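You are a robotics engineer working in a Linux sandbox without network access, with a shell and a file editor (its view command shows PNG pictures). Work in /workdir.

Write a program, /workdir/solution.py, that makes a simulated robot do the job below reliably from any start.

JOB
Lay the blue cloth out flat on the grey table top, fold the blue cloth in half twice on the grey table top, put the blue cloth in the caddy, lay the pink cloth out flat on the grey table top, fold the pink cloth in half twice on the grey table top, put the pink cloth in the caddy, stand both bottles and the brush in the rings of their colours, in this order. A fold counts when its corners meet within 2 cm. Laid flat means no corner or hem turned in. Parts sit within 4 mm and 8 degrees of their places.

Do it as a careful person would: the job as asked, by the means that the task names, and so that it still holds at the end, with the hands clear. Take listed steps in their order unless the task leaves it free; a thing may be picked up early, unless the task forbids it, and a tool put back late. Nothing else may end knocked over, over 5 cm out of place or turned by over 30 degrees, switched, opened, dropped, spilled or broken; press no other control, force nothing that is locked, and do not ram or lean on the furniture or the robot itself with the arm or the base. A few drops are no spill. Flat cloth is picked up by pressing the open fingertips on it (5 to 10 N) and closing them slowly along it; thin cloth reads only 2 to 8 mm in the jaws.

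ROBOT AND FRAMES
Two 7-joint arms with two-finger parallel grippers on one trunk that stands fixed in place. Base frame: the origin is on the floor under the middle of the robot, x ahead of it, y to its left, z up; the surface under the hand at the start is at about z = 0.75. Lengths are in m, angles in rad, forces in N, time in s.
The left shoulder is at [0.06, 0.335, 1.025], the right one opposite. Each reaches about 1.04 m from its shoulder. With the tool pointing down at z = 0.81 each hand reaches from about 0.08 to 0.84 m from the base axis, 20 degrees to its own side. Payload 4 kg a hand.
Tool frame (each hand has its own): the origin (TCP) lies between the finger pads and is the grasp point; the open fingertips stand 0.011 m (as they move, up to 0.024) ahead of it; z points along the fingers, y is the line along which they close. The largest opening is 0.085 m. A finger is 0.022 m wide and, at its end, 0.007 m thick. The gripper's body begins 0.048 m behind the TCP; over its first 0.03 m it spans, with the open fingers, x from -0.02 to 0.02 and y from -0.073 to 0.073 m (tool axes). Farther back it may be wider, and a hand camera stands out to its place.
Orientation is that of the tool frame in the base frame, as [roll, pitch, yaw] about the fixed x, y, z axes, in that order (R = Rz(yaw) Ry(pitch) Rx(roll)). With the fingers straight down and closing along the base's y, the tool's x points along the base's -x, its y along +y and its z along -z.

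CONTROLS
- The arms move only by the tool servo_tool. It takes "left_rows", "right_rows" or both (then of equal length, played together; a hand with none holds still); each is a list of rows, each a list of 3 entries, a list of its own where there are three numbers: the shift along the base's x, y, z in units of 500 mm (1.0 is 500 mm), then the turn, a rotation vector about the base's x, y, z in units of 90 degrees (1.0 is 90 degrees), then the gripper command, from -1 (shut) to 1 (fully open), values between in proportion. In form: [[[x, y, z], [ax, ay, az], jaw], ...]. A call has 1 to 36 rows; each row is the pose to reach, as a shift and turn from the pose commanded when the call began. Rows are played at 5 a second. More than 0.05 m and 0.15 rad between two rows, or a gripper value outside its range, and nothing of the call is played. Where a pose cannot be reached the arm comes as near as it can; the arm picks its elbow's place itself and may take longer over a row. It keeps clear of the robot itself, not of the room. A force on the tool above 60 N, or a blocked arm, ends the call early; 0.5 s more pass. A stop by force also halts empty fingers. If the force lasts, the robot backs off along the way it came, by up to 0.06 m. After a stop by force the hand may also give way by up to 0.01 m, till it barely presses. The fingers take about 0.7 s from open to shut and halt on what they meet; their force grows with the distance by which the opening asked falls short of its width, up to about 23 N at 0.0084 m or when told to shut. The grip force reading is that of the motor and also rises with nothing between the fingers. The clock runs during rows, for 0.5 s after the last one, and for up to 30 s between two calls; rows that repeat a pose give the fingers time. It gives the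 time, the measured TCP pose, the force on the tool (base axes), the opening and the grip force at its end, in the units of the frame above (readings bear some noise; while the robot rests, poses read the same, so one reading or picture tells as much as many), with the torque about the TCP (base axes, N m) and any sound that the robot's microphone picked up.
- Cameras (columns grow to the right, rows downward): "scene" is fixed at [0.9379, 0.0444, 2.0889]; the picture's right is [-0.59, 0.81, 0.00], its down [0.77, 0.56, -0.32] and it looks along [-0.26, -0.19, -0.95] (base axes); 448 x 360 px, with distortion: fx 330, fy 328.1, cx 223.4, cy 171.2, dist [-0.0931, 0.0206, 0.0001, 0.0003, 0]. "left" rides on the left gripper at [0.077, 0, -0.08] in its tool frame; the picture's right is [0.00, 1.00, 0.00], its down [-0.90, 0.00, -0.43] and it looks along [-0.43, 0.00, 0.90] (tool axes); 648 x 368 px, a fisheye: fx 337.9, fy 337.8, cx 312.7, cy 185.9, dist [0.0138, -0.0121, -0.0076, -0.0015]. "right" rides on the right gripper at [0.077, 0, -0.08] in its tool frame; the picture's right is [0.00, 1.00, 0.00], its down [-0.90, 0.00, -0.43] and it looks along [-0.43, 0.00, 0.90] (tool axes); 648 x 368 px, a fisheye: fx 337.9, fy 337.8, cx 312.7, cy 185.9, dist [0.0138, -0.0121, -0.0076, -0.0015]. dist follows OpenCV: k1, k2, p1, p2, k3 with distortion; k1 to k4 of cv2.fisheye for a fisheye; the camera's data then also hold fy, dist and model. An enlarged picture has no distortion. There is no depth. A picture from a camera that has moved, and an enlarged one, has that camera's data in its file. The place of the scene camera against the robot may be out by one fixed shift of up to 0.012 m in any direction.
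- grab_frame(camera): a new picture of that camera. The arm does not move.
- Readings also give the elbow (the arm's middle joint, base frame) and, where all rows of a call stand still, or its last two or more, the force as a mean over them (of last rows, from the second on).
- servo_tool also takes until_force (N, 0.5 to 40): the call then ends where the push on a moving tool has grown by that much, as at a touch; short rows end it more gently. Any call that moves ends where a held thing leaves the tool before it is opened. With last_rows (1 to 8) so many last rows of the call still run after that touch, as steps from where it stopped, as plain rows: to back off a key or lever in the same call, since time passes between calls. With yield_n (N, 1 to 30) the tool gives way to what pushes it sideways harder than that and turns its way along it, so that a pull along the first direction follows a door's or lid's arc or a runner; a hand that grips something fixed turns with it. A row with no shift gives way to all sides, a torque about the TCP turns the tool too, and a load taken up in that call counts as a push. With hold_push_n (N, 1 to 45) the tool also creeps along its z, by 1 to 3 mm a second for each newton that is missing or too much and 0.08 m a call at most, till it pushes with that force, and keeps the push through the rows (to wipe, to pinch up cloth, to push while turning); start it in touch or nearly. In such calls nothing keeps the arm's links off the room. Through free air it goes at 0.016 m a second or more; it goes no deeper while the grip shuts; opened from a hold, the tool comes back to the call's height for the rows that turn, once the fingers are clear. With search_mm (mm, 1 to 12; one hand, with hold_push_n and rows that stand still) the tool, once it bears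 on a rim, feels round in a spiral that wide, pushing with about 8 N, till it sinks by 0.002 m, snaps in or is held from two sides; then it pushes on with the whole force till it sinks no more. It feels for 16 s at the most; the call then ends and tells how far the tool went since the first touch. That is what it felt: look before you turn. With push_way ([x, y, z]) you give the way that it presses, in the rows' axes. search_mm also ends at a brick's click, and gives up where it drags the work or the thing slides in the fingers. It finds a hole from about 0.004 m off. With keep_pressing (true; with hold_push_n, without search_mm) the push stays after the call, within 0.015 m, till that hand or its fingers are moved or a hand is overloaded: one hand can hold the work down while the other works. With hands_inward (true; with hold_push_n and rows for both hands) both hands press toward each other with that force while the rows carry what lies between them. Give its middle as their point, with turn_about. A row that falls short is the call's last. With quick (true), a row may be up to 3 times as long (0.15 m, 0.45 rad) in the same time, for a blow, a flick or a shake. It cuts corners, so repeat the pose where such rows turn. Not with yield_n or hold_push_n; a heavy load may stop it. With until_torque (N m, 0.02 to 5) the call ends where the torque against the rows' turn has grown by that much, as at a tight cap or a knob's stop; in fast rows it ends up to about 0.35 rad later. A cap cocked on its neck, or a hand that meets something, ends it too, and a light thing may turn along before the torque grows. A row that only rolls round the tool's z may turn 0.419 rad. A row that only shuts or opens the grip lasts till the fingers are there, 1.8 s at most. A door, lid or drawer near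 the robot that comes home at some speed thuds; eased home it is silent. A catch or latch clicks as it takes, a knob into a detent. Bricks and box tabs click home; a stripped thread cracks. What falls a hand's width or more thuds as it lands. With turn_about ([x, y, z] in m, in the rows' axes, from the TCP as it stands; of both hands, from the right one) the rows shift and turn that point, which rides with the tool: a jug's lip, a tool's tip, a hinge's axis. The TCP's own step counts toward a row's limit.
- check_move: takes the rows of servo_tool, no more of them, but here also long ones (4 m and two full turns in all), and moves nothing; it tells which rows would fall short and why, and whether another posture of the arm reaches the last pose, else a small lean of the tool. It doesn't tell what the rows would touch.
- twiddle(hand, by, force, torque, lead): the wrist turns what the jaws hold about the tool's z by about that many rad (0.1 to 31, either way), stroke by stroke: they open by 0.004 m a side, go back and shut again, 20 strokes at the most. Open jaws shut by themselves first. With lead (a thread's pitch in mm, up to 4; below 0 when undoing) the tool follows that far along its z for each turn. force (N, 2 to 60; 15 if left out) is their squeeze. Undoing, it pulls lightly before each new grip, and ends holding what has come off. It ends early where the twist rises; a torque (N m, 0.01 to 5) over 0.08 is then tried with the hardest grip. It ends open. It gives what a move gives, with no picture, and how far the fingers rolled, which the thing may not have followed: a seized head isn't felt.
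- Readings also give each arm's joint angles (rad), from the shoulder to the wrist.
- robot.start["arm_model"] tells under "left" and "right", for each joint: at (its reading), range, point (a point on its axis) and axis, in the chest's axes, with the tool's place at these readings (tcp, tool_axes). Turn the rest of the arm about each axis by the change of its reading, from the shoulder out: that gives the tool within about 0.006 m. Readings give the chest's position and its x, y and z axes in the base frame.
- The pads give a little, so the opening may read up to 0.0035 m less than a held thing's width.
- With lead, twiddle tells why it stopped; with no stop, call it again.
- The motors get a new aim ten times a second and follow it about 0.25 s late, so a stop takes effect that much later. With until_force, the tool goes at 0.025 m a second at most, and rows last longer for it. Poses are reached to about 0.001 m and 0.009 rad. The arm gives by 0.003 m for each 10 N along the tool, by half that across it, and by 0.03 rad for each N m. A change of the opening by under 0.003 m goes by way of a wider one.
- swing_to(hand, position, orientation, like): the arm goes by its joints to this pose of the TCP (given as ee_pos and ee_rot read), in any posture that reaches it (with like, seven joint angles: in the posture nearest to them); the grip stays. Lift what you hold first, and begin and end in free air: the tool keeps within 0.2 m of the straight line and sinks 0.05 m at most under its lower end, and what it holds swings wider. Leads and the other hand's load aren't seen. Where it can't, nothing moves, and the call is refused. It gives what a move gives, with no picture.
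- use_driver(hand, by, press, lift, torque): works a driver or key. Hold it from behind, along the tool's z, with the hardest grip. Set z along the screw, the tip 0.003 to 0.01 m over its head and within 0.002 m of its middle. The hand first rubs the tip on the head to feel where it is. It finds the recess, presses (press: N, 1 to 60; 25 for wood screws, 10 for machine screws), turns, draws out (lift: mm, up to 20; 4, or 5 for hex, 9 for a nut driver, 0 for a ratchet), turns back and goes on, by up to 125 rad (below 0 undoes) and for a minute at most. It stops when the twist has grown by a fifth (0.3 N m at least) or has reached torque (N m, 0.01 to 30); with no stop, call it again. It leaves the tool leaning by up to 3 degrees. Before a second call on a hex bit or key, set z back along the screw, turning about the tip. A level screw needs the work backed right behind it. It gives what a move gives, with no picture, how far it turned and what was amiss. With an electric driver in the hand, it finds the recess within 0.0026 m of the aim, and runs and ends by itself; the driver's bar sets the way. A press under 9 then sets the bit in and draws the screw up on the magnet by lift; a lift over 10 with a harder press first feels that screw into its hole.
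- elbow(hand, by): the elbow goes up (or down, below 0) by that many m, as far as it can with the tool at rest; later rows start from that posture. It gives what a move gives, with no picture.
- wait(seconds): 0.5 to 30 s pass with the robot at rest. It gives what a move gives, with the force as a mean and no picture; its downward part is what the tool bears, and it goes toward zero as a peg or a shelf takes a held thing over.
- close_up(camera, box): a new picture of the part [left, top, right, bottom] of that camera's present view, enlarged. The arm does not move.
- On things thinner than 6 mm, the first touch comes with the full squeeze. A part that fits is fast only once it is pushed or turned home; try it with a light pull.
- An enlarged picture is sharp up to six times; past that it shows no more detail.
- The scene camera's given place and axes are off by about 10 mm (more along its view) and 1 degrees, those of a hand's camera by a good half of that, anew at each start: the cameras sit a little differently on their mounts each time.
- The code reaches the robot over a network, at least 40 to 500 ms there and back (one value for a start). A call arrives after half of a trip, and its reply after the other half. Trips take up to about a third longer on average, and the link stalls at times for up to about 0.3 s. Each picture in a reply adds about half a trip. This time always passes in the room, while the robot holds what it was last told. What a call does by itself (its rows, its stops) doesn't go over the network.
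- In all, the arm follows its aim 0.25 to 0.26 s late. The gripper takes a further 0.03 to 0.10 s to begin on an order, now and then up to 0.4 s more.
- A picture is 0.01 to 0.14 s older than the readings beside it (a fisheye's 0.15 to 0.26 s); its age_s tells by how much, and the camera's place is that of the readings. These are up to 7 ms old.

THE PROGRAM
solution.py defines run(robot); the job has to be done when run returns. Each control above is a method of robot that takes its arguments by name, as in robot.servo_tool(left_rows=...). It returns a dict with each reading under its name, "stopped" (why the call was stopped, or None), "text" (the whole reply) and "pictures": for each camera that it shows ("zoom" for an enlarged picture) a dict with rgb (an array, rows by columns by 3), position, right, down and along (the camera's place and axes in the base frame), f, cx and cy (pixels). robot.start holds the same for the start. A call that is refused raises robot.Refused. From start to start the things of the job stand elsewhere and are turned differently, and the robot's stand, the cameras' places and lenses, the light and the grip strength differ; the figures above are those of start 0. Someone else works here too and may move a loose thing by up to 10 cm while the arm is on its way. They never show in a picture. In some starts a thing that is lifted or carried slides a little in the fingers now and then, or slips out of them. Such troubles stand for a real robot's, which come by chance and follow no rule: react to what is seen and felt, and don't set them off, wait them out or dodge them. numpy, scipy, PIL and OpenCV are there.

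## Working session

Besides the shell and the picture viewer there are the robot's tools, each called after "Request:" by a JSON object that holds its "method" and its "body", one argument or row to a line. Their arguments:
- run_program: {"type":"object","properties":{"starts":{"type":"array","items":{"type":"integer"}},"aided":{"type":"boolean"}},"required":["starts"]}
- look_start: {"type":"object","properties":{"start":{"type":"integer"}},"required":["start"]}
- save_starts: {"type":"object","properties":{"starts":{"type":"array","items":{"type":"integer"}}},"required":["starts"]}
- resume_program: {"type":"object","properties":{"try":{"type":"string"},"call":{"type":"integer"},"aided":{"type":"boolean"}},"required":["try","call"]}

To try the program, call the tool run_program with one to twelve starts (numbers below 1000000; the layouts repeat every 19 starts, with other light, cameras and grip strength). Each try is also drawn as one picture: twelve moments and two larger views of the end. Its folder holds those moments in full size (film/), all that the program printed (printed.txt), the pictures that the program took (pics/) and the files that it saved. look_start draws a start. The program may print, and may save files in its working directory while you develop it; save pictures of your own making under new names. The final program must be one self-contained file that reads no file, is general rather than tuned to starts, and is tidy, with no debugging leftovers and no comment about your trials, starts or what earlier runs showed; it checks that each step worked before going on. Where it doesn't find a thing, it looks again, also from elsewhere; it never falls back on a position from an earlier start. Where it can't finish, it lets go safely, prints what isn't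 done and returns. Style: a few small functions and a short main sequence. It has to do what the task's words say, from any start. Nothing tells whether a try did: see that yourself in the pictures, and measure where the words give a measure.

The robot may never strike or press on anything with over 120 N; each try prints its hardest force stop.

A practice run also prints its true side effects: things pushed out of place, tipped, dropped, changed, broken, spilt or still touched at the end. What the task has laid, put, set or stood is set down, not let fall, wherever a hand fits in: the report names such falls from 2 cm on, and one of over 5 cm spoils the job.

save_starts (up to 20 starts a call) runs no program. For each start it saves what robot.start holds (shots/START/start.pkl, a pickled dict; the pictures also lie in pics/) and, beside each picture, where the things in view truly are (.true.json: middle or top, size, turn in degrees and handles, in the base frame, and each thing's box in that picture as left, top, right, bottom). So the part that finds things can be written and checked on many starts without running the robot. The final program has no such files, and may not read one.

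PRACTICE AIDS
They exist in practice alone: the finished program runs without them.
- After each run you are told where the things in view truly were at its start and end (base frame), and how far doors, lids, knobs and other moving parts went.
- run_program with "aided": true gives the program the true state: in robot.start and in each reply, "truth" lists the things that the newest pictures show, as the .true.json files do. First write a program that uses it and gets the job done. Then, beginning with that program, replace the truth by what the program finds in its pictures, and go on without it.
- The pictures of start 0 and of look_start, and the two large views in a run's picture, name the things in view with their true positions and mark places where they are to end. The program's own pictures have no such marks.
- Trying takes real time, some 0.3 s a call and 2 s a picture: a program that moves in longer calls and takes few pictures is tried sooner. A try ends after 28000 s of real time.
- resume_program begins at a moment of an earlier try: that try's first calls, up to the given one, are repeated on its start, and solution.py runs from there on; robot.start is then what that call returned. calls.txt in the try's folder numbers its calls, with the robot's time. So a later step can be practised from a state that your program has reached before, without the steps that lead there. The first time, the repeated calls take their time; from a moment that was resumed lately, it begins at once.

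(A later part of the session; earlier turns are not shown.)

Request:
{"method": "run_program", "body": {
  "starts": [0],
  "aided": true
}}

```text
start 0: the program ran to its end; ended at 20 s after 14 calls; force stops 0; side effects: blue cloth is still touched; picture: runs/003_start0/film.png
truly, at the start (base frame, m): blue cloth middle [0.459, 0.261, 0.766], its own corners [[0.471, 0.272, 0.751], [0.48, 0.179, 0.751], [0.438, 0.265, 0.786], [0.472, 0.394, 0.752]], 31% lying open; grey table top top [0.75, -0.1, 0.75], turned 90.0 degrees; caddy top [0.572, -0.365, 0.754], turned -90.0 degrees; pink cloth middle [0.72, 0.175, 0.767], its own corners [[0.639, 0.203, 0.751], [0.68, 0.13, 0.751], [0.837, 0.171, 0.752], [0.807, 0.206, 0.754]], 22% lying open; spray bottle middle [0.379, -0.553, 0.81], turned 123.0 degrees; polish bottle middle [0.619, -0.582, 0.795], turned -88.0 degrees; dusting brush middle [0.44, -0.643, 0.798], turned -67.0 degrees; panel caddy middle [0.572, -0.388, 0.77], turned -90.0 degrees
truly, at the end (base frame, m): blue cloth middle [0.5, 0.147, 1.023], its own corners [[0.529, 0.172, 0.965], [0.484, 0.101, 0.859], [0.483, 0.206, 0.966], [0.508, 0.174, 1.203]], 15% lying open; grey table top top [0.75, -0.1, 0.75], turned 90.0 degrees; caddy top [0.572, -0.365, 0.754], turned -90.0 degrees; pink cloth middle [0.72, 0.175, 0.767], its own corners [[0.639, 0.203, 0.751], [0.68, 0.13, 0.751], [0.837, 0.171, 0.752], [0.807, 0.206, 0.754]], 22% lying open; spray bottle middle [0.379, -0.553, 0.81], turned 123.0 degrees; polish bottle middle [0.619, -0.582, 0.795], turned -88.0 degrees; dusting brush middle [0.44, -0.643, 0.798], turned -67.0 degrees; panel caddy middle [0.572, -0.388, 0.77], turned -90.0 degrees
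.67, -0.113, 1.955, 0.138, 0.529, 1.548]
left_elbow: [0.316, 0.3842, 1.3551]
right_ee_pos: [0.5195, -0.531, 0.9679]
right_ee_rot: [3.141, 0.0, -3.142]
right_wrist_force: [-0.8, -0.4, -0.7]
right_torque: [0.0, -0.03, -0.02]
right_width: 0.0854
right_finger_force: 0.0
right_joint angles: [-1.0, 0.799, -1.166, 1.396, 0.73, 1.414, 2.983]
right_elbow: [0.2133, -0.5846, 1.32]
left joints allow a turn about the tool's z of: [2.443, -5.76]
chest position: [0.0, 0.0001, 1.0247]
chest axes: [[1.0, 0.0, 0.0], [0.0, 1.0, 0.0], [0.0, 0.0, 1.0]]
stopped in row 8 (left hand): the force on the tool changed by as much as was asked; the commanded pose now lies on the row's line, as far along as the tool got
move t=12.3 wall 8.2 {'left': ([0.472, 0.3745, 0.7753], 0.002, [-0.8, 0.9, 7.0])} None []
time: 12.3
left_ee_pos: [0.472, 0.3745, 0.7753]
left_ee_rot: [-3.138, -0.002, -1.567]
left_wrist_force: [-0.8, 0.9, 7.0]
left_mean force: [-0.38, -0.02, 6.38]
left_torque: [0.01, 0.01, -0.02]
left_width: 0.002
left_finger_force: 22.5
left_joint angles: [-0.194, 0.665, -0.115, 1.962, 0.14, 0.52, 1.55]
left_elbow: [0.3119, 0.3867, 1.3584]
right_ee_pos: [0.5194, -0.5311, 0.9679]
right_ee_rot: [3.141, 0.0, -3.142]
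right_wrist_force: [0.0, 0.0, 0.7]
right_mean force: [0.01, -0.02, -0.11]
right_torque: [0.04, 0.01, 0.01]
right_width: 0.0854
right_finger_force: 0.1
right_joint angles: [-1.0, 0.799, -1.166, 1.396, 0.73, 1.414, 2.983]
right_elbow: [0.2133, -0.5846, 1.32]
left joints allow a turn about the tool's z of: [2.443, -5.76]
chest position: [-0.0001, -0.0, 1.0247]
chest axes: [[1.0, 0.0, 0.0001], [0.0, 1.0, 0.0001], [-0.0001, -0.0001, 1.0]]
move t=14.0 wall 3.3 {'left': ([0.4689, 0.3737, 0.8474], 0.002, [1.1, 0.1, 0.9])} None []
move t=18.8 wall 9.2 {'left': ([0.5026, 0.1515, 1.2195], 0.002, [0.0, -0.5, 0.6]), 'right': ([0.5004, -0.2512, 0.9999], 0.0854, [0.2, 0.1, -0.4])} None []
{'name': 'blue cloth', 'centre': [0.503, 0.141, 1.023], 'corners': [[0.453, 0.181, 0.973], [0.492, 0.081, 0.861], [0.573, 0.106, 0.937], [0.494, 0.213, 0.966]], 'top_z': 1.202, 'own_corners': [[0.534, 0.171, 0.965], [0.492, 0.081, 0.861], [0.494, 0.213, 0.966], [0.509, 0.174, 1.202]], 'lies_open': 0.16}
{'name': 'blue cloth', 'centre': [0.501, 0.147, 1.023], 'corners': [[0.451, 0.122, 0.891], [0.568, 0.106, 0.937], [0.546, 0.163, 0.949], [0.463, 0.21, 0.956]], 'top_z': 1.203, 'own_corners': [[0.531, 0.17, 0.965], [0.487, 0.102, 0.858], [0.487, 0.207, 0.965], [0.508, 0.174, 1.203]], 'lies_open': 0.15}
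taken
```

```bash
cd /workdir; ls runs runs/*/ runs/*/pics
```

```text
runs:
002_start3
003_start0

runs/002_start3/:
pics

runs/002_start3/pics:
000_left.json
000_left.png
000_right.json
000_right.png
000_scene.json
000_scene.png

runs/003_start0/:
calls.txt
film
film.png
pics
printed.txt
solution.py

runs/003_start0/pics:
000_left.json
000_left.png
000_right.json
000_right.png
000_scene.json
000_scene.png
001_zoom.json
001_zoom.png
002_zoom.json
002_zoom.png
004_right.json
004_right.png
005_zoom.json
005_zoom.png
006_left.json
006_left.png
011_left.json
011_left.png
013_left.json
013_left.png
016_right.json
016_right.png
017_scene.json
017_scene.png
```

```bash
cd /workdir; cut -c1-400 runs/003_start0/printed.txt | head -20; cat runs/003_start0/calls.txt | cut -c1-200; cat > dev/mont.py <<'EOF'
import sys,cv2,numpy as np,os
out,cols,w=sys.argv[1],int(sys.argv[2]),int(sys.argv[3])
ims=[]
for f in sys.argv[4:]:
    m=cv2.imread(f)
    s=w/m.shape[1]; m=cv2.resize(m,(w,int(m.shape[0]*s)),interpolation=cv2.INTER_AREA if s<1 else cv2.INTER_CUBIC)
    cv2.putText(m,os.path.basename(f)[:-4],(4,16),0,0.5,(0,255,255),1); ims.append(m)
rows=[]
for i in range(0,len(ims),cols):
    r=ims[i:i+cols]; h=max(m.shape[0] for m in r)
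    r=[np.pad(m,((0,h-m.shape[0]),(0,0),(0,0))) for m in r]+[np.zeros((h,w,3),np.uint8)]*(cols-len(r))
    rows.append(np.hstack(r))
cv2.imwrite(out,np.vstack(rows))
EOF
cd runs/003_start0/pics; python3 /workdir/dev/mont.py /workdir/pics/m.png 3 600 00[1-9]*.png 01*.png
```

```text
[{'name': 'blue cloth', 'centre': [0.459, 0.261, 0.766], 'corners': [[0.382, 0.318, 0.757], [0.468, 0.179, 0.751], [0.549, 0.28, 0.765], [0.472, 0.394, 0.752]], 'top_z': 0.798, 'own_corners': [[0.471, 0.272, 0.751], [0.48, 0.179, 0.751], [0.438, 0.265, 0.786], [0.472, 0.394, 0.752]], 'lies_open': 0.31}, {'name': 'grey table top', 'top': [0.75, -0.1, 0.75], 'size': [1.19, 0.79], 'yaw': 90.0}, {'nam
2.22 times; it has an f, cx and cy of its own {'position': array([0.4458, 0.1493, 1.101 ]), 'right': array([-6.e-04,  1.e+00, -5.e-04]), 'down': array([9.022e-01, 8.000e-04, 4.313e-01]), 'along': array([ 4.313e-01, -2.000e-04, -9.022e-01]), 'f': 749.6, 'cx': -38.7, 'cy': 644.7, 'age_s': 0.186, 'rgb': (648, 648, 3)} 0.9206576347351074
{'position': array([0.9379, 0.0444, 2.0889]), 'right': array([-0.59  ,  0.8074,  0.    ]), 'down': array([ 0.766 ,  0.5598, -0.3159]), 'along': array([-0.2551, -0.1864, -0.9488]), 'f': 1513.5, 'cx': -40.8, 'cy': -248.9, 'age_s': 0.126, 'rgb': (358, 448, 3)} 1.3912346363067627
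move t=4.0 wall 1.8 {'left': ([0.4689, 0.3733, 0.8008], 0.0396, [0.1, -0.7, -0.4]), 'right': ([0.5196, -0.5318, 0.9681], 0.0854, [0.8, 0.8, -1.0])} None []
move t=7.7 wall 2.3 {'left': ([0.4718, 0.3731, 0.7737], 0.0396, [-0.2, -0.3, 1.3])} stopped in row 8 (left hand): the force on the tool changed by as much as was asked; the commanded pose now lies on the row's line, as far along as the tool got []
time: 7.7
left_ee_pos: [0.4718, 0.3731, 0.7737]
left_ee_rot: [3.136, 0.0, -1.569]
left_wrist_force: [-0.2, -0.3, 1.3]
left_torque: [-0.03, -0.03, -0.01]
left_width: 0.0396
left_finger_force: 0.3
left_joint angles: [-0.187, 0.67, -0.113, 1.955, 0.138, 0.529, 1.548]
left_elbow: [0.316, 0.3842, 1.3551]
right_ee_pos: [0.5195, -0.531, 0.9679]
right_ee_rot: [3.141, 0.0, -3.142]
right_wrist_force: [-0.8, -0.4, -0.7]
right_torque: [0.0, -0.03, -0.02]
right_width: 0.0854
right_finger_force: 0.0
1 0.2 s close_up
2 0.6 s close_up
3 4.0 s servo_tool
4 4.3 s grab_frame
5 4.8 s close_up
6 5.2 s grab_frame
7 7.7 s servo_tool
8 12.3 s servo_tool
9 12.6 s grab_frame
10 14.0 s servo_tool
11 14.3 s grab_frame
12 18.8 s servo_tool
13 19.1 s grab_frame
14 19.6 s grab_frame
```

View /workdir/pics/m.png

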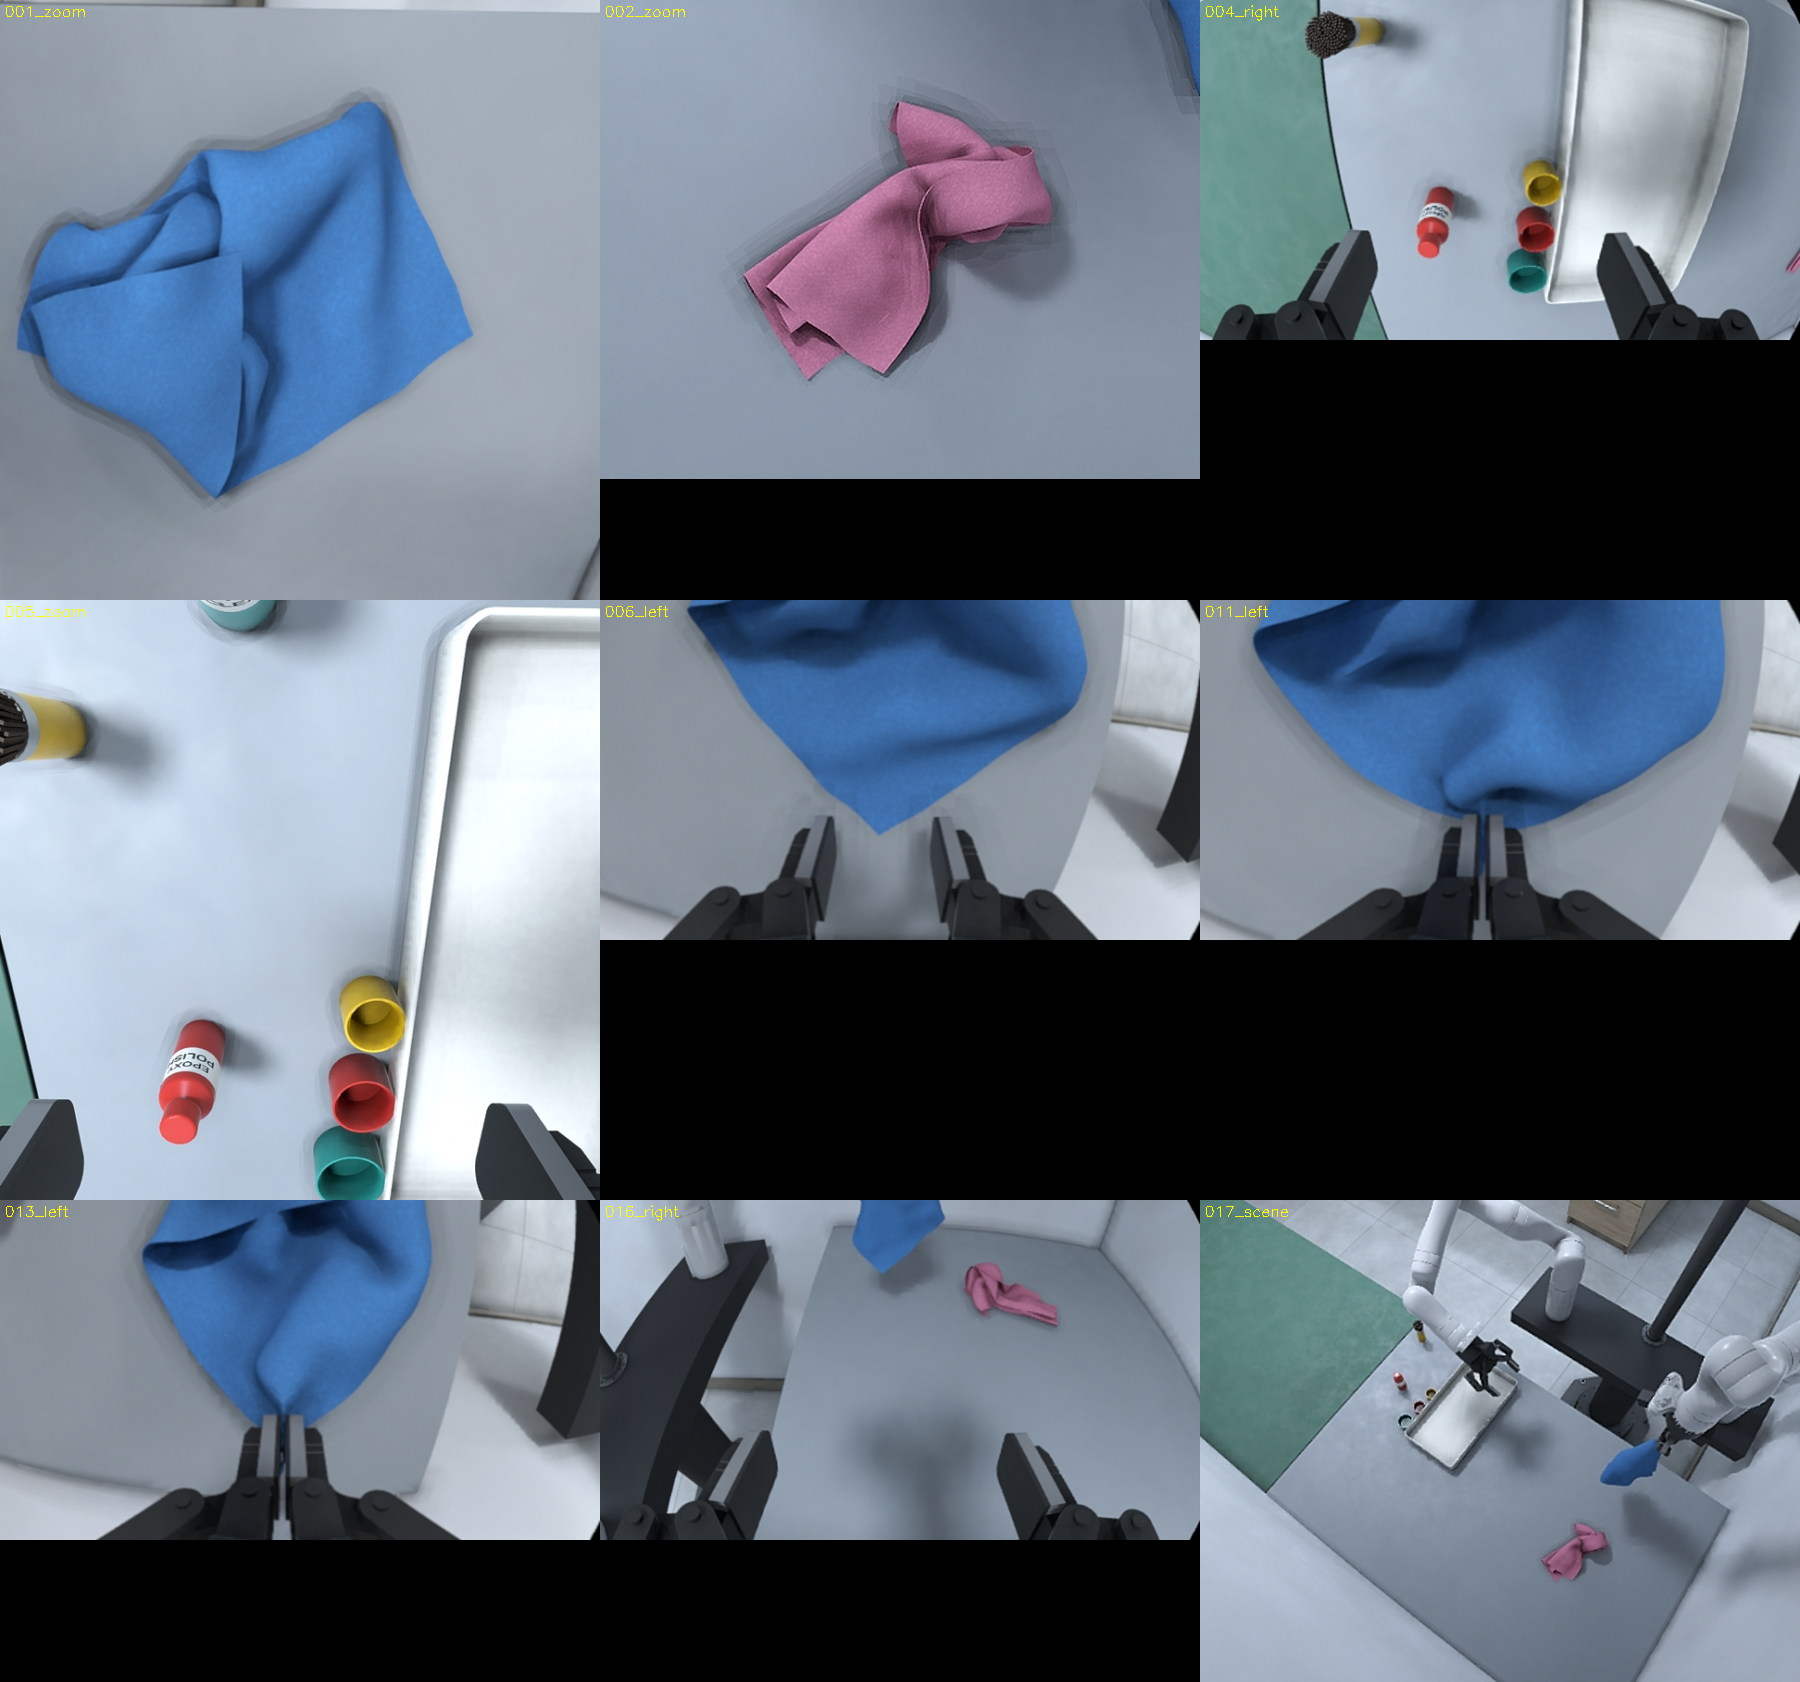

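```bash
cd /workdir; cat runs/003_start0/pics/005_zoom.json; cat > dev/base.py <<'EOF'
import time, pickle
import numpy as np
import cv2
from scipy.optimize import least_squares
from scipy.spatial.transform import Rotation as Rot

TABLE = 0.75
HANDS = ("left", "right")
SIDE = {"left": 1, "right": -1}
SHOULDER = {h: np.array([0.06, 0.335 * SIDE[h], 1.025]) for h in HANDS}
CAMERA = np.array([0.077, 0.0, -0.08])
X, Y, Z = np.eye(3)
HUES = {"blue": (98, 118), "pink": (155, 178)}


def unit(v):
    return np.asarray(v, float) / (np.linalg.norm(v, axis=-1, keepdims=True) + 1e-12)


def at(xy, height):
    return np.array([xy[0], xy[1], TABLE + height])


def attitude(yaw, lean=0.0, roll=0.0):
    """Fingers down, the camera toward the robot at yaw 0; lean tips the fingers toward the camera's side."""
    return Rot.from_euler("ZYX", [yaw, 180 + lean, roll], degrees=True)


class Rig:
    """A pose is [x, y, z, yaw, lean, roll, opening]."""
    def __init__(self, robot):
        self.robot = robot
        self.reply = robot.start
        self.pose, self.aim = {}, {}
        self.mount = {h: np.zeros(6) for h in HANDS}
        for h in HANDS:
            self.resync(h, 140.0 * SIDE[h], min(0.085, self.width(h)) if self.width(h) > 0.012 else 0.0)

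    def width(self, hand):
        return self.reply[hand + "_width"]

    def measured(self, hand):
        return np.array(self.reply[hand + "_ee_pos"]), Rot.from_euler("xyz", self.reply[hand + "_ee_rot"])

    def resync(self, hand, near_yaw, opening):
        p, r = self.aim[hand] = self.measured(hand)
        yaw, lean, roll = (r * Rot.from_euler("Y", 180, degrees=True)).as_euler("ZYX", degrees=True)
        self.pose[hand] = np.array([*p, near_yaw + (yaw - near_yaw + 180) % 360 - 180, lean, -roll, opening])

    def move(self, paths, speed=0.22, spin=8.0, **options):
        """Plays way points for one hand or both."""
        paths = {h: np.vstack([self.pose[h], p]) for h, p in paths.items()}
        steps = np.array([np.diff(p, axis=0) for p in paths.values()])
        counts = np.maximum(np.linalg.norm(steps[..., :3], axis=2) / (speed / 5), np.linalg.norm(steps[..., 3:6], axis=2) / spin * 1.15)
        knots = np.r_[0, np.cumsum(np.maximum(1, np.ceil(counts.max(axis=0) - 1e-6)))]
        rows = {h: np.array([np.interp(np.arange(1, knots[-1] + 1), knots, c) for c in p.T]).T for h, p in paths.items()}
        for first in range(0, int(knots[-1]), 36):
            part = {h: r[first:first + 36] for h, r in rows.items()}
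            t = time.time()
            self.reply = self.robot.servo_tool(**{h + "_rows": [self.row(h, q) for q in r] for h, r in part.items()}, **options)
            for h, r in part.items():
                self.pose[h] = r[-1].copy()
                self.aim[h] = (r[-1, :3].copy(), attitude(*r[-1, 3:6]))
                p, rot = self.measured(h)
                off = np.linalg.norm(p - r[-1, :3]), (rot * self.aim[h][1].inv()).magnitude()
                log("  t=%.1f w%.1f" % (self.reply["time"], time.time() - t), h, np.round(r[-1], 3).tolist(), "off", np.round((p - r[-1, :3]) * 1000, 1), "%.3f" % off[1], "w", self.width(h), "F", self.reply[h + "_wrist_force"], "q", np.round(self.reply[h + "_joint angles"], 1).tolist(), "elb %.2f" % self.reply[h + "_elbow"][1], (self.reply["stopped"] or "")[:90])
                if self.reply["stopped"] or off[0] > 0.002 or off[1] > 0.015:
                    self.resync(h, r[-1, 3], r[-1, 6])
            if self.reply["stopped"]:
                return False
        return True

    def row(self, hand, pose):
        p, r = self.aim[hand]
        return [((pose[:3] - p) / 0.5).tolist(), ((attitude(*pose[3:6]) * r.inv()).as_rotvec() / (np.pi / 2)).tolist(), float(np.clip(pose[6] / 0.0425 - 1, -1, 1))]

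    def changed(self, hand, shift=(0, 0, 0), opening=None, height=None):
        pose = self.pose[hand].copy()
        pose[:3] += shift
        if height is not None:
            pose[2] = TABLE + height
        if opening is not None:
            pose[6] = opening
        return pose

    def picture(self, camera, box=None):
        reply = self.robot.close_up(camera=camera, box=box) if box else self.robot.grab_frame(camera=camera)
        pic = dict(reply["pictures"]["zoom" if box else camera])
        keep(pic, reply, camera)
        return pic


def view_pose(target, distance, yaw, lean=0.0):
    r = attitude(yaw, lean + 15)
    p = np.asarray(target) - distance * attitude(yaw, lean).apply(Z) - r.apply(CAMERA)
    return np.array([*p, yaw, lean + 15, 0, 0.085])


def rays(pic, pixels):
    pixels = np.asarray(pixels, float).reshape(-1, 1, 2)
    k = np.array([[pic["f"], 0, pic["cx"]], [0, pic.get("fy", pic["f"]), pic["cy"]], [0, 0, 1]])
    lens = cv2.fisheye if pic.get("model") == "fisheye" else cv2
    flat = lens.undistortPoints(pixels, k, np.asarray(pic.get("dist", np.zeros(4)), float)).reshape(-1, 2)
    return unit(flat @ np.array([pic["right"], pic["down"]]) + pic["along"])


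def on_plane(pic, pixels, height=0.0):
    d = rays(pic, pixels)
    return (pic["position"] + d * ((TABLE + height - pic["position"][2]) / np.minimum(d[:, 2:], -1e-3)))[:, :2]


def colour_mask(pic, colour):
    hsv = cv2.cvtColor(cv2.GaussianBlur(pic["rgb"], (0, 0), 0.8), cv2.COLOR_RGB2HSV)
    lo, hi = HUES[colour]
    return cv2.inRange(hsv, (lo, 125 if colour == "blue" else 55, 20), (hi, 255, 255))


def outline(pic, colour, height=0.003):
    cs, _ = cv2.findContours(colour_mask(pic, colour), cv2.RETR_EXTERNAL, cv2.CHAIN_APPROX_NONE)
    return on_plane(pic, max(cs, key=cv2.contourArea), height)


# ---- practice only
KEPT = []
LOG = open("log.txt", "w")
def log(*a):
    print(*a, file=LOG, flush=True)
def keep(pic, reply, camera):
    KEPT.append({**{k: v for k, v in pic.items() if k != "rgb"}, "camera": camera, "truth": reply.get("truth"), "png": cv2.imencode(".png", pic["rgb"][..., ::-1])[1]})
    log("  pic", len(KEPT) - 1, camera)
    pickle.dump(KEPT[-1], open("k%03d.pkl" % (len(KEPT) - 1), "wb"))
def truth(things, name):
    return next((t for t in things or [] if t["name"] == name), None)
EOF
cat > dev/e2.py <<'EOF'

WIDE = [130, 30, 496, 230]

def pinch(rig, grips):
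    rig.move({h: [[*at(g[:2], 0.10), g[2], 0, 0, 0.04], [*at(g[:2], 0.04), g[2], 0, 0, 0.04]] for h, g in grips.items()}, spin=20, quick=True)
    for h in grips:
        rig.move({h: [rig.changed(h, height=0.01)]}, speed=0.025, until_force=4)
    rig.move({h: [rig.changed(h, opening=w) for w in np.linspace(0.035, 0, 6)] for h in grips}, hold_push_n=7)
    rig.move({h: [rig.changed(h, height=0.08)] for h in grips})

def run(robot):
    rig = Rig(robot)
    T = robot.start["truth"]
    cad = np.array(truth(T, "caddy")["top"])
    pink = np.array(truth(T, "pink cloth")["centre"]); blue = np.array(truth(T, "blue cloth")["centre"])
    rings = cad + [0.05, -0.12, 0.03]
    for yaw, lean, dist in [(10, -25, 0.3), (70, -10, 0.22), (130, 0, 0.36), (190, 15, 0.25)]:
        rig.move({"left": [view_pose(blue, dist, yaw, lean)], "right": [view_pose(rings, dist, -yaw, lean)]}, spin=20, quick=True)
        rig.reply = robot.wait(seconds=0.5)
        for h in HANDS:
            rig.picture(h, [170, 20, 456, 240])
    home = {"left": np.array([0.42, 0.28, 1.1, 180, 0, 0, 0.085]), "right": np.array([0.42, -0.35, 1.1, -140, 0, 0, 0.085])}
    for colour in ("pink", "blue"):
        W = cad[:2] + ([0.02, 0.32] if colour == "pink" else [-0.10, 0.32])
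        if colour == "pink":
            W[0] = min(W[0] + 0.1, 0.68)
        t = truth(T, colour + " cloth")
        c = np.array(t["own_corners"]); m = np.array(t["centre"])
        tip = c[np.argmax(np.linalg.norm((c - m)[:, :2], axis=1) - 5 * np.maximum(0, c[:, 0] - 0.77))][:2]
        u = unit(m[:2] - tip)
        hand = "left"
        for k in range(3):
            other = "left" if hand == "right" else "right"
            s = SIDE[hand]
            yaw = np.degrees(np.arctan2(u[1], u[0])) + (90 if k == 2 else 0)
            yaw = (yaw - 140 * s + 90) % 180 - 90 + 140 * s
            rig.move({other: [home[other]]}, spin=20, quick=True)
            pinch(rig, {hand: [*(tip + 0.02 * u), yaw]})
            L = 0.43 if colour == "pink" else 0.36
            y = (180 if k < 2 else 90) * s
            rig.move({hand: [rig.changed(hand, height=0.2), [*at(W - [0.05, 0.20 * s if hand == 'left' else 0.12 * s], L + 0.02), 135 * s, 45, 0, 0]]}, spin=12, quick=True)
            rig.move({hand: [[*at(W + [0, 0.14 * s], 0.07), y, 0, 0, 0], [*at(W + [0, 0.18 * s], 0.03), y, 0, 0, 0]]}, speed=0.18)
            rig.move({hand: [rig.changed(hand, opening=0.05), rig.changed(hand, opening=0.05, height=0.15)]})
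            rig.move({"left": [home["left"] + [0, 0.05, 0, 0, 0, 0, 0]], "right": [view_pose(at(W, 0), 0.45, -170, 10)]}, spin=20, quick=True)
            pic = rig.picture("right", WIDE)
            print(colour, k, truth(KEPT[-1]["truth"], colour + " cloth"))
            o = outline(pic, colour)
            tip = o[np.argmax(-s * o[:, 1])]
            u = unit(o[np.linalg.norm(o - tip, axis=1) < 0.03].mean(0) - tip)
            hand = other
EOF
cat dev/base.py dev/e2.py > solution.py
```

```text
{"position": [0.4421, -0.5303, 1.0479], "right": [-0.0003, 1.0, 0.0005], "down": [0.9018, 0.0001, 0.4321], "along": [0.4321, 0.0006, -0.9018], "f": 561.5, "cx": 306.2, "cy": 426.2, "age_s": 0.198}
```

Request:
{"method": "run_program", "body": {
  "starts": [1,5,7,8],
  "aided": true
}}

```text
start 1: the program ran to its end; ended at 172 s after 76 calls; force stops 0; side effects: none; picture: runs/004_start1/film.png
truly, at the start (base frame, m): blue cloth middle [0.435, 0.304, 0.766], its own corners [[0.438, 0.297, 0.751], [0.404, 0.204, 0.751], [0.419, 0.311, 0.787], [0.508, 0.367, 0.751]], 28% lying open; grey table top top [0.7, -0.05, 0.75], turned 90.0 degrees; caddy top [0.522, -0.315, 0.754], turned -90.0 degrees; pink cloth middle [0.669, 0.222, 0.769], its own corners [[0.591, 0.275, 0.751], [0.611, 0.179, 0.751], [0.791, 0.217, 0.751], [0.75, 0.266, 0.763]], 22% lying open; spray bottle middle [0.401, -0.499, 0.81], turned -179.0 degrees; polish bottle middle [0.642, -0.571, 0.795], turned -23.0 degrees; dusting brush middle [0.482, -0.511, 0.798], turned -154.0 degrees; panel caddy middle [0.522, -0.338, 0.77], turned -90.0 degrees
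truly, at the end (base frame, m): blue cloth middle [0.399, 0.061, 0.759], its own corners [[0.418, 0.039, 0.751], [0.44, 0.202, 0.751], [0.457, 0.072, 0.751], [0.326, -0.096, 0.759]], 52% lying open; grey table top top [0.7, -0.05, 0.75], turned 90.0 degrees; caddy top [0.522, -0.315, 0.754], turned -90.0 degrees; pink cloth middle [0.623, 0.082, 0.762], its own corners [[0.628, 0.141, 0.751], [0.67, 0.206, 0.751], [0.58, 0.068, 0.751], [0.671, -0.055, 0.759]], 38% lying open; spray bottle middle [0.401, -0.499, 0.81], turned -179.0 degrees; polish bottle middle [0.642, -0.571, 0.795], turned -23.0 degrees; dusting brush middle [0.482, -0.511, 0.798], turned -154.0 degrees
pink 0 {'name': 'pink cloth', 'centre': [0.667, 0.112, 0.765], 'corners': [[0.62, 0.18, 0.771], [0.627, 0.002, 0.769], [0.75, 0.041, 0.753], [0.684, 0.192, 0.76]], 'top_z': 0.799, 'own_corners': [[0.626, 0.171, 0.751], [0.617, 0.11, 0.751], [0.618, 0.039, 0.751], [0.75, 0.041, 0.753]], 'lies_open': 0.28}
pink 1 {'name': 'pink cloth', 'centre': [0.675, -0.083, 0.766], 'corners': [[0.642, -0.211, 0.772], [0.652, -0.211, 0.763], [0.721, -0.013, 0.761], [0.654, 0.032, 0.751]], 'top_z': 0.799, 'own_corners': [[0.705, -0.003, 0.751], [0.654, 0.032, 0.751], [0.635, -0.157, 0.755], [0.659, -0.112, 0.751]], 'lies_open': 0.24}
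pink 2 {'name': 'pink cloth', 'centre': [0.623, 0.082, 0.762], 'corners': [[0.552, 0.002, 0.759], [0.671, -0.055, 0.759], [0.67, 0.206, 0.751], [0.593, 0.187, 0.759]], 'top_z': 0.783, 'own_corners': [[0.628, 0.141, 0.751], [0.67, 0.206, 0.751], [0.58, 0.068, 0.751], [0.671, -0.055, 0.759]], 'lies_open': 0.38}
blue 0 {'name': 'blue cloth', 'centre': [0.385, 0.046, 0.757], 'corners': [[0.304, -0.081, 0.762], [0.442, -0.037, 0.757], [0.448, 0.194, 0.751], [0.392, 0.194, 0.755]], 'top_z': 0.779, 'own_corners': [[0.412, 0.012, 0.754], [0.448, 0.194, 0.751], [0.462, 0.016, 0.751], [0.343, -0.093, 0.751]], 'lies_open': 0.45}
blue 1 {'name': 'blue cloth', 'centre': [0.416, -0.063, 0.762], 'corners': [[0.332, 0.009, 0.763], [0.424, -0.183, 0.754], [0.477, -0.116, 0.763], [0.438, 0.079, 0.753]], 'top_z': 0.787, 'own_corners': [[0.417, -0.067, 0.75], [0.438, 0.079, 0.753], [0.353, -0.003, 0.772], [0.416, -0.177, 0.761]], 'lies_open': 0.36}
blue 2 {'name': 'blue cloth', 'centre': [0.399, 0.061, 0.759], 'corners': [[0.326, -0.096, 0.759], [0.432, -0.054, 0.751], [0.44, 0.202, 0.751], [0.369, 0.193, 0.753]], 'top_z': 0.781, 'own_corners': [[0.418, 0.039, 0.751], [0.44, 0.202, 0.751], [0.457, 0.072, 0.751], [0.326, -0.096, 0.759]], 'lies_open': 0.52}

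start 5: the program ran to its end; ended at 177 s after 76 calls; force stops 0; side effects: none; picture: runs/004_start5/film.png
truly, at the start (base frame, m): blue cloth middle [0.425, 0.339, 0.772], its own corners [[0.422, 0.344, 0.751], [0.38, 0.241, 0.751], [0.364, 0.308, 0.775], [0.488, 0.398, 0.751]], 26% lying open; grey table top top [0.7, 0.05, 0.75], turned 90.0 degrees; caddy top [0.522, -0.215, 0.754], turned -90.0 degrees; pink cloth middle [0.648, 0.31, 0.765], its own corners [[0.597, 0.372, 0.751], [0.613, 0.289, 0.751], [0.729, 0.2, 0.751], [0.736, 0.335, 0.757]], 29% lying open; spray bottle middle [0.369, -0.431, 0.81], turned 168.0 degrees; polish bottle middle [0.559, -0.424, 0.795], turned 92.0 degrees; dusting brush middle [0.443, -0.436, 0.798], turned -8.0 degrees; panel caddy middle [0.522, -0.238, 0.77], turned -90.0 degrees
truly, at the end (base frame, m): blue cloth middle [0.412, 0.176, 0.757], its own corners [[0.416, 0.071, 0.757], [0.451, 0.317, 0.751], [0.452, 0.23, 0.751], [0.342, 0.048, 0.754]], 46% lying open; grey table top top [0.7, 0.05, 0.75], turned 90.0 degrees; caddy top [0.522, -0.215, 0.754], turned -90.0 degrees; pink cloth middle [0.656, 0.334, 0.759], its own corners [[0.598, 0.384, 0.751], [0.612, 0.308, 0.751], [0.724, 0.213, 0.751], [0.75, 0.339, 0.756]], 30% lying open; spray bottle middle [0.369, -0.431, 0.81], turned 168.0 degrees; polish bottle middle [0.559, -0.424, 0.795], turned 92.0 degrees; dusting brush middle [0.443, -0.436, 0.798], turned -8.0 degrees
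pink 0 {'name': 'pink cloth', 'centre': [0.65, 0.322, 0.763], 'corners': [[0.573, 0.305, 0.754], [0.691, 0.197, 0.754], [0.741, 0.337, 0.757], [0.608, 0.406, 0.767]], 'top_z': 0.8, 'own_corners': [[0.595, 0.37, 0.751], [0.61, 0.295, 0.751], [0.738, 0.217, 0.751], [0.741, 0.337, 0.757]], 'lies_open': 0.29}
pink 1 {'name': 'pink cloth', 'centre': [0.65, 0.322, 0.763], 'corners': [[0.573, 0.305, 0.754], [0.691, 0.197, 0.754], [0.741, 0.337, 0.757], [0.608, 0.406, 0.767]], 'top_z': 0.8, 'own_corners': [[0.595, 0.37, 0.751], [0.61, 0.295, 0.751], [0.738, 0.217, 0.751], [0.741, 0.337, 0.757]], 'lies_open': 0.29}
pink 2 {'name': 'pink cloth', 'centre': [0.656, 0.334, 0.759], 'corners': [[0.576, 0.322, 0.755], [0.675, 0.203, 0.754], [0.75, 0.339, 0.756], [0.647, 0.429, 0.754]], 'top_z': 0.794, 'own_corners': [[0.598, 0.384, 0.751], [0.612, 0.308, 0.751], [0.724, 0.213, 0.751], [0.75, 0.339, 0.756]], 'lies_open': 0.3}
blue 0 {'name': 'blue cloth', 'centre': [0.4, 0.13, 0.759], 'corners': [[0.4, 0.279, 0.755], [0.348, -0.014, 0.757], [0.463, 0.045, 0.762], [0.429, 0.298, 0.752]], 'top_z': 0.779, 'own_corners': [[0.389, 0.079, 0.751], [0.429, 0.298, 0.752], [0.466, 0.09, 0.751], [0.355, -0.005, 0.751]], 'lies_open': 0.42}
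blue 1 {'name': 'blue cloth', 'centre': [0.444, 0.031, 0.758], 'corners': [[0.39, 0.138, 0.763], [0.4, -0.103, 0.756], [0.473, -0.089, 0.751], [0.488, 0.169, 0.752]], 'top_z': 0.78, 'own_corners': [[0.394, 0.0, 0.751], [0.439, 0.157, 0.75], [0.395, 0.067, 0.751], [0.399, -0.079, 0.752]], 'lies_open': 0.37}
blue 2 {'name': 'blue cloth', 'centre': [0.412, 0.176, 0.757], 'corners': [[0.369, 0.294, 0.755], [0.358, 0.034, 0.761], [0.452, 0.065, 0.762], [0.466, 0.312, 0.762]], 'top_z': 0.778, 'own_corners': [[0.416, 0.071, 0.757], [0.451, 0.317, 0.751], [0.452, 0.23, 0.751], [0.342, 0.048, 0.754]], 'lies_open': 0.46}

start 7: the program crashed; ended at 74 s after 37 calls; force stops 0; side effects: none; picture: runs/004_start7/film.png
truly, at the start (base frame, m): blue cloth middle [0.349, 0.467, 0.768], its own corners [[0.352, 0.482, 0.751], [0.35, 0.39, 0.751], [0.322, 0.464, 0.79], [0.407, 0.59, 0.751]], 30% lying open; grey table top top [0.65, 0.1, 0.75], turned 90.0 degrees; caddy top [0.472, -0.165, 0.754], turned -90.0 degrees; pink cloth middle [0.603, 0.378, 0.769], its own corners [[0.514, 0.423, 0.751], [0.571, 0.344, 0.751], [0.729, 0.384, 0.751], [0.641, 0.407, 0.769]], 20% lying open; spray bottle middle [0.37, -0.355, 0.81], turned -87.0 degrees; polish bottle middle [0.556, -0.435, 0.795], turned -174.0 degrees; dusting brush middle [0.597, -0.361, 0.798], turned 16.0 degrees; panel caddy middle [0.472, -0.188, 0.77], turned -90.0 degrees
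truly, at the end (base frame, m): blue cloth middle [0.349, 0.467, 0.768], its own corners [[0.352, 0.482, 0.751], [0.35, 0.39, 0.751], [0.322, 0.464, 0.79], [0.407, 0.59, 0.751]], 30% lying open; grey table top top [0.65, 0.1, 0.75], turned 90.0 degrees; caddy top [0.472, -0.165, 0.754], turned -90.0 degrees; pink cloth middle [0.604, 0.387, 0.767], its own corners [[0.513, 0.423, 0.751], [0.568, 0.343, 0.751], [0.729, 0.402, 0.751], [0.643, 0.42, 0.767]], 20% lying open; spray bottle middle [0.37, -0.355, 0.81], turned -87.0 degrees; polish bottle middle [0.556, -0.435, 0.795], turned -174.0 degrees; dusting brush middle [0.597, -0.361, 0.798], turned 16.0 degrees; panel caddy middle [0.472, -0.188, 0.77], turned -90.0 degrees
pink 0 {'name': 'pink cloth', 'centre': [0.604, 0.387, 0.767], 'corners': [[0.544, 0.335, 0.751], [0.71, 0.34, 0.751], [0.729, 0.402, 0.751], [0.515, 0.427, 0.762]], 'top_z': 0.813, 'own_corners': [[0.513, 0.423, 0.751], [0.568, 0.343, 0.751], [0.729, 0.402, 0.751], [0.643, 0.42, 0.767]], 'lies_open': 0.2}
pink 1 {'name': 'pink cloth', 'centre': [0.604, 0.387, 0.767], 'corners': [[0.544, 0.335, 0.751], [0.71, 0.34, 0.751], [0.729, 0.402, 0.751], [0.515, 0.427, 0.762]], 'top_z': 0.813, 'own_corners': [[0.513, 0.423, 0.751], [0.568, 0.343, 0.751], [0.729, 0.402, 0.751], [0.643, 0.42, 0.767]], 'lies_open': 0.2}
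Traceback (most recent call last):
  File "solution.py", line 180, in run
    o = outline(pic, colour)
  File "solution.py", line 120, in outline
    return on_plane(pic, max(cs, key=cv2.contourArea), height)
                         ~~~^^^^^^^^^^^^^^^^^^^^^^^^^
ValueError: max() iterable argument is empty

start 8: the program ran to its end; ended at 165 s after 76 calls; force stops 0; side effects: none; picture: runs/004_start8/film.png
truly, at the start (base frame, m): blue cloth middle [0.363, 0.306, 0.767], its own corners [[0.393, 0.299, 0.751], [0.368, 0.232, 0.751], [0.343, 0.324, 0.782], [0.433, 0.421, 0.751]], 29% lying open; grey table top top [0.7, 0.0, 0.75], turned 90.0 degrees; caddy top [0.522, -0.265, 0.754], turned -90.0 degrees; pink cloth middle [0.664, 0.291, 0.766], its own corners [[0.612, 0.369, 0.751], [0.613, 0.274, 0.751], [0.762, 0.219, 0.751], [0.749, 0.304, 0.755]], 25% lying open; spray bottle middle [0.482, -0.472, 0.81], turned -4.0 degrees; polish bottle middle [0.414, -0.526, 0.795], turned -159.0 degrees; dusting brush middle [0.355, -0.466, 0.798], turned -165.0 degrees; panel caddy middle [0.522, -0.288, 0.77], turned -90.0 degrees
truly, at the end (base frame, m): blue cloth middle [0.404, 0.113, 0.762], its own corners [[0.342, 0.044, 0.751], [0.429, 0.11, 0.751], [0.42, 0.237, 0.752], [0.488, 0.061, 0.753]], 29% lying open; grey table top top [0.7, 0.0, 0.75], turned 90.0 degrees; caddy top [0.522, -0.265, 0.754], turned -90.0 degrees; pink cloth middle [0.625, 0.163, 0.76], its own corners [[0.631, 0.258, 0.751], [0.58, 0.083, 0.751], [0.601, 0.013, 0.755], [0.611, 0.119, 0.761]], 29% lying open; spray bottle middle [0.482, -0.472, 0.81], turned -4.0 degrees; polish bottle middle [0.414, -0.526, 0.795], turned -159.0 degrees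; dusting brush middle [0.355, -0.466, 0.798], turned -165.0 degrees
pink 0 {'name': 'pink cloth', 'centre': [0.669, 0.298, 0.765], 'corners': [[0.589, 0.284, 0.751], [0.721, 0.195, 0.762], [0.772, 0.237, 0.751], [0.629, 0.383, 0.764]], 'top_z': 0.799, 'own_corners': [[0.609, 0.363, 0.751], [0.613, 0.277, 0.751], [0.772, 0.237, 0.751], [0.754, 0.318, 0.755]], 'lies_open': 0.25}
pink 1 {'name': 'pink cloth', 'centre': [0.669, 0.298, 0.765], 'corners': [[0.589, 0.284, 0.751], [0.721, 0.195, 0.762], [0.772, 0.237, 0.751], [0.629, 0.383, 0.764]], 'top_z': 0.799, 'own_corners': [[0.609, 0.363, 0.751], [0.613, 0.277, 0.751], [0.772, 0.237, 0.751], [0.754, 0.318, 0.755]], 'lies_open': 0.25}
pink 2 {'name': 'pink cloth', 'centre': [0.625, 0.163, 0.76], 'corners': [[0.601, 0.013, 0.755], [0.601, 0.013, 0.755], [0.661, 0.282, 0.759], [0.63, 0.285, 0.776]], 'top_z': 0.784, 'own_corners': [[0.631, 0.258, 0.751], [0.58, 0.083, 0.751], [0.601, 0.013, 0.755], [0.611, 0.119, 0.761]], 'lies_open': 0.29}
blue 0 {'name': 'blue cloth', 'centre': [0.417, -0.044, 0.765], 'corners': [[0.387, -0.127, 0.764], [0.455, -0.144, 0.751], [0.441, 0.047, 0.78], [0.366, 0.005, 0.756]], 'top_z': 0.792, 'own_corners': [[0.4, -0.087, 0.756], [0.4, -0.085, 0.751], [0.456, -0.052, 0.756], [0.416, 0.015, 0.763]], 'lies_open': 0.23}
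blue 1 {'name': 'blue cloth', 'centre': [0.442, -0.057, 0.765], 'corners': [[0.371, 0.021, 0.754], [0.435, -0.14, 0.781], [0.504, -0.068, 0.764], [0.436, 0.083, 0.755]], 'top_z': 0.802, 'own_corners': [[0.463, -0.102, 0.789], [0.37, -0.049, 0.751], [0.436, 0.083, 0.755], [0.497, -0.033, 0.751]], 'lies_open': 0.28}
blue 2 {'name': 'blue cloth', 'centre': [0.404, 0.113, 0.762], 'corners': [[0.397, 0.257, 0.761], [0.356, -0.004, 0.754], [0.488, 0.061, 0.753], [0.404, 0.267, 0.756]], 'top_z': 0.788, 'own_corners': [[0.342, 0.044, 0.751], [0.429, 0.11, 0.751], [0.42, 0.237, 0.752], [0.488, 0.061, 0.753]], 'lies_open': 0.29}
```

```bash
cd /workdir; ls runs runs/004*
```

```text
runs:
002_start3
003_start0
004_start1
004_start5
004_start7
004_start8

runs/004_start1:
calls.txt
film
film.png
k000.pkl
k001.pkl
k002.pkl
k003.pkl
k004.pkl
k005.pkl
k006.pkl
k007.pkl
k008.pkl
k009.pkl
k010.pkl
k011.pkl
k012.pkl
k013.pkl
log.txt
pics
printed.txt
solution.py

runs/004_start5:
calls.txt
film
film.png
k000.pkl
k001.pkl
k002.pkl
k003.pkl
k004.pkl
k005.pkl
k006.pkl
k007.pkl
k008.pkl
k009.pkl
k010.pkl
k011.pkl
k012.pkl
k013.pkl
log.txt
pics
printed.txt
solution.py

runs/004_start7:
calls.txt
film
film.png
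k000.pkl
k001.pkl
k002.pkl
k003.pkl
k004.pkl
k005.pkl
k006.pkl
k007.pkl
k008.pkl
k009.pkl
log.txt
pics
printed.txt
solution.py

runs/004_start8:
calls.txt
film
film.png
k000.pkl
k001.pkl
k002.pkl
k003.pkl
k004.pkl
k005.pkl
k006.pkl
k007.pkl
k008.pkl
k009.pkl
k010.pkl
k011.pkl
k012.pkl
k013.pkl
log.txt
pics
printed.txt
solution.py
```

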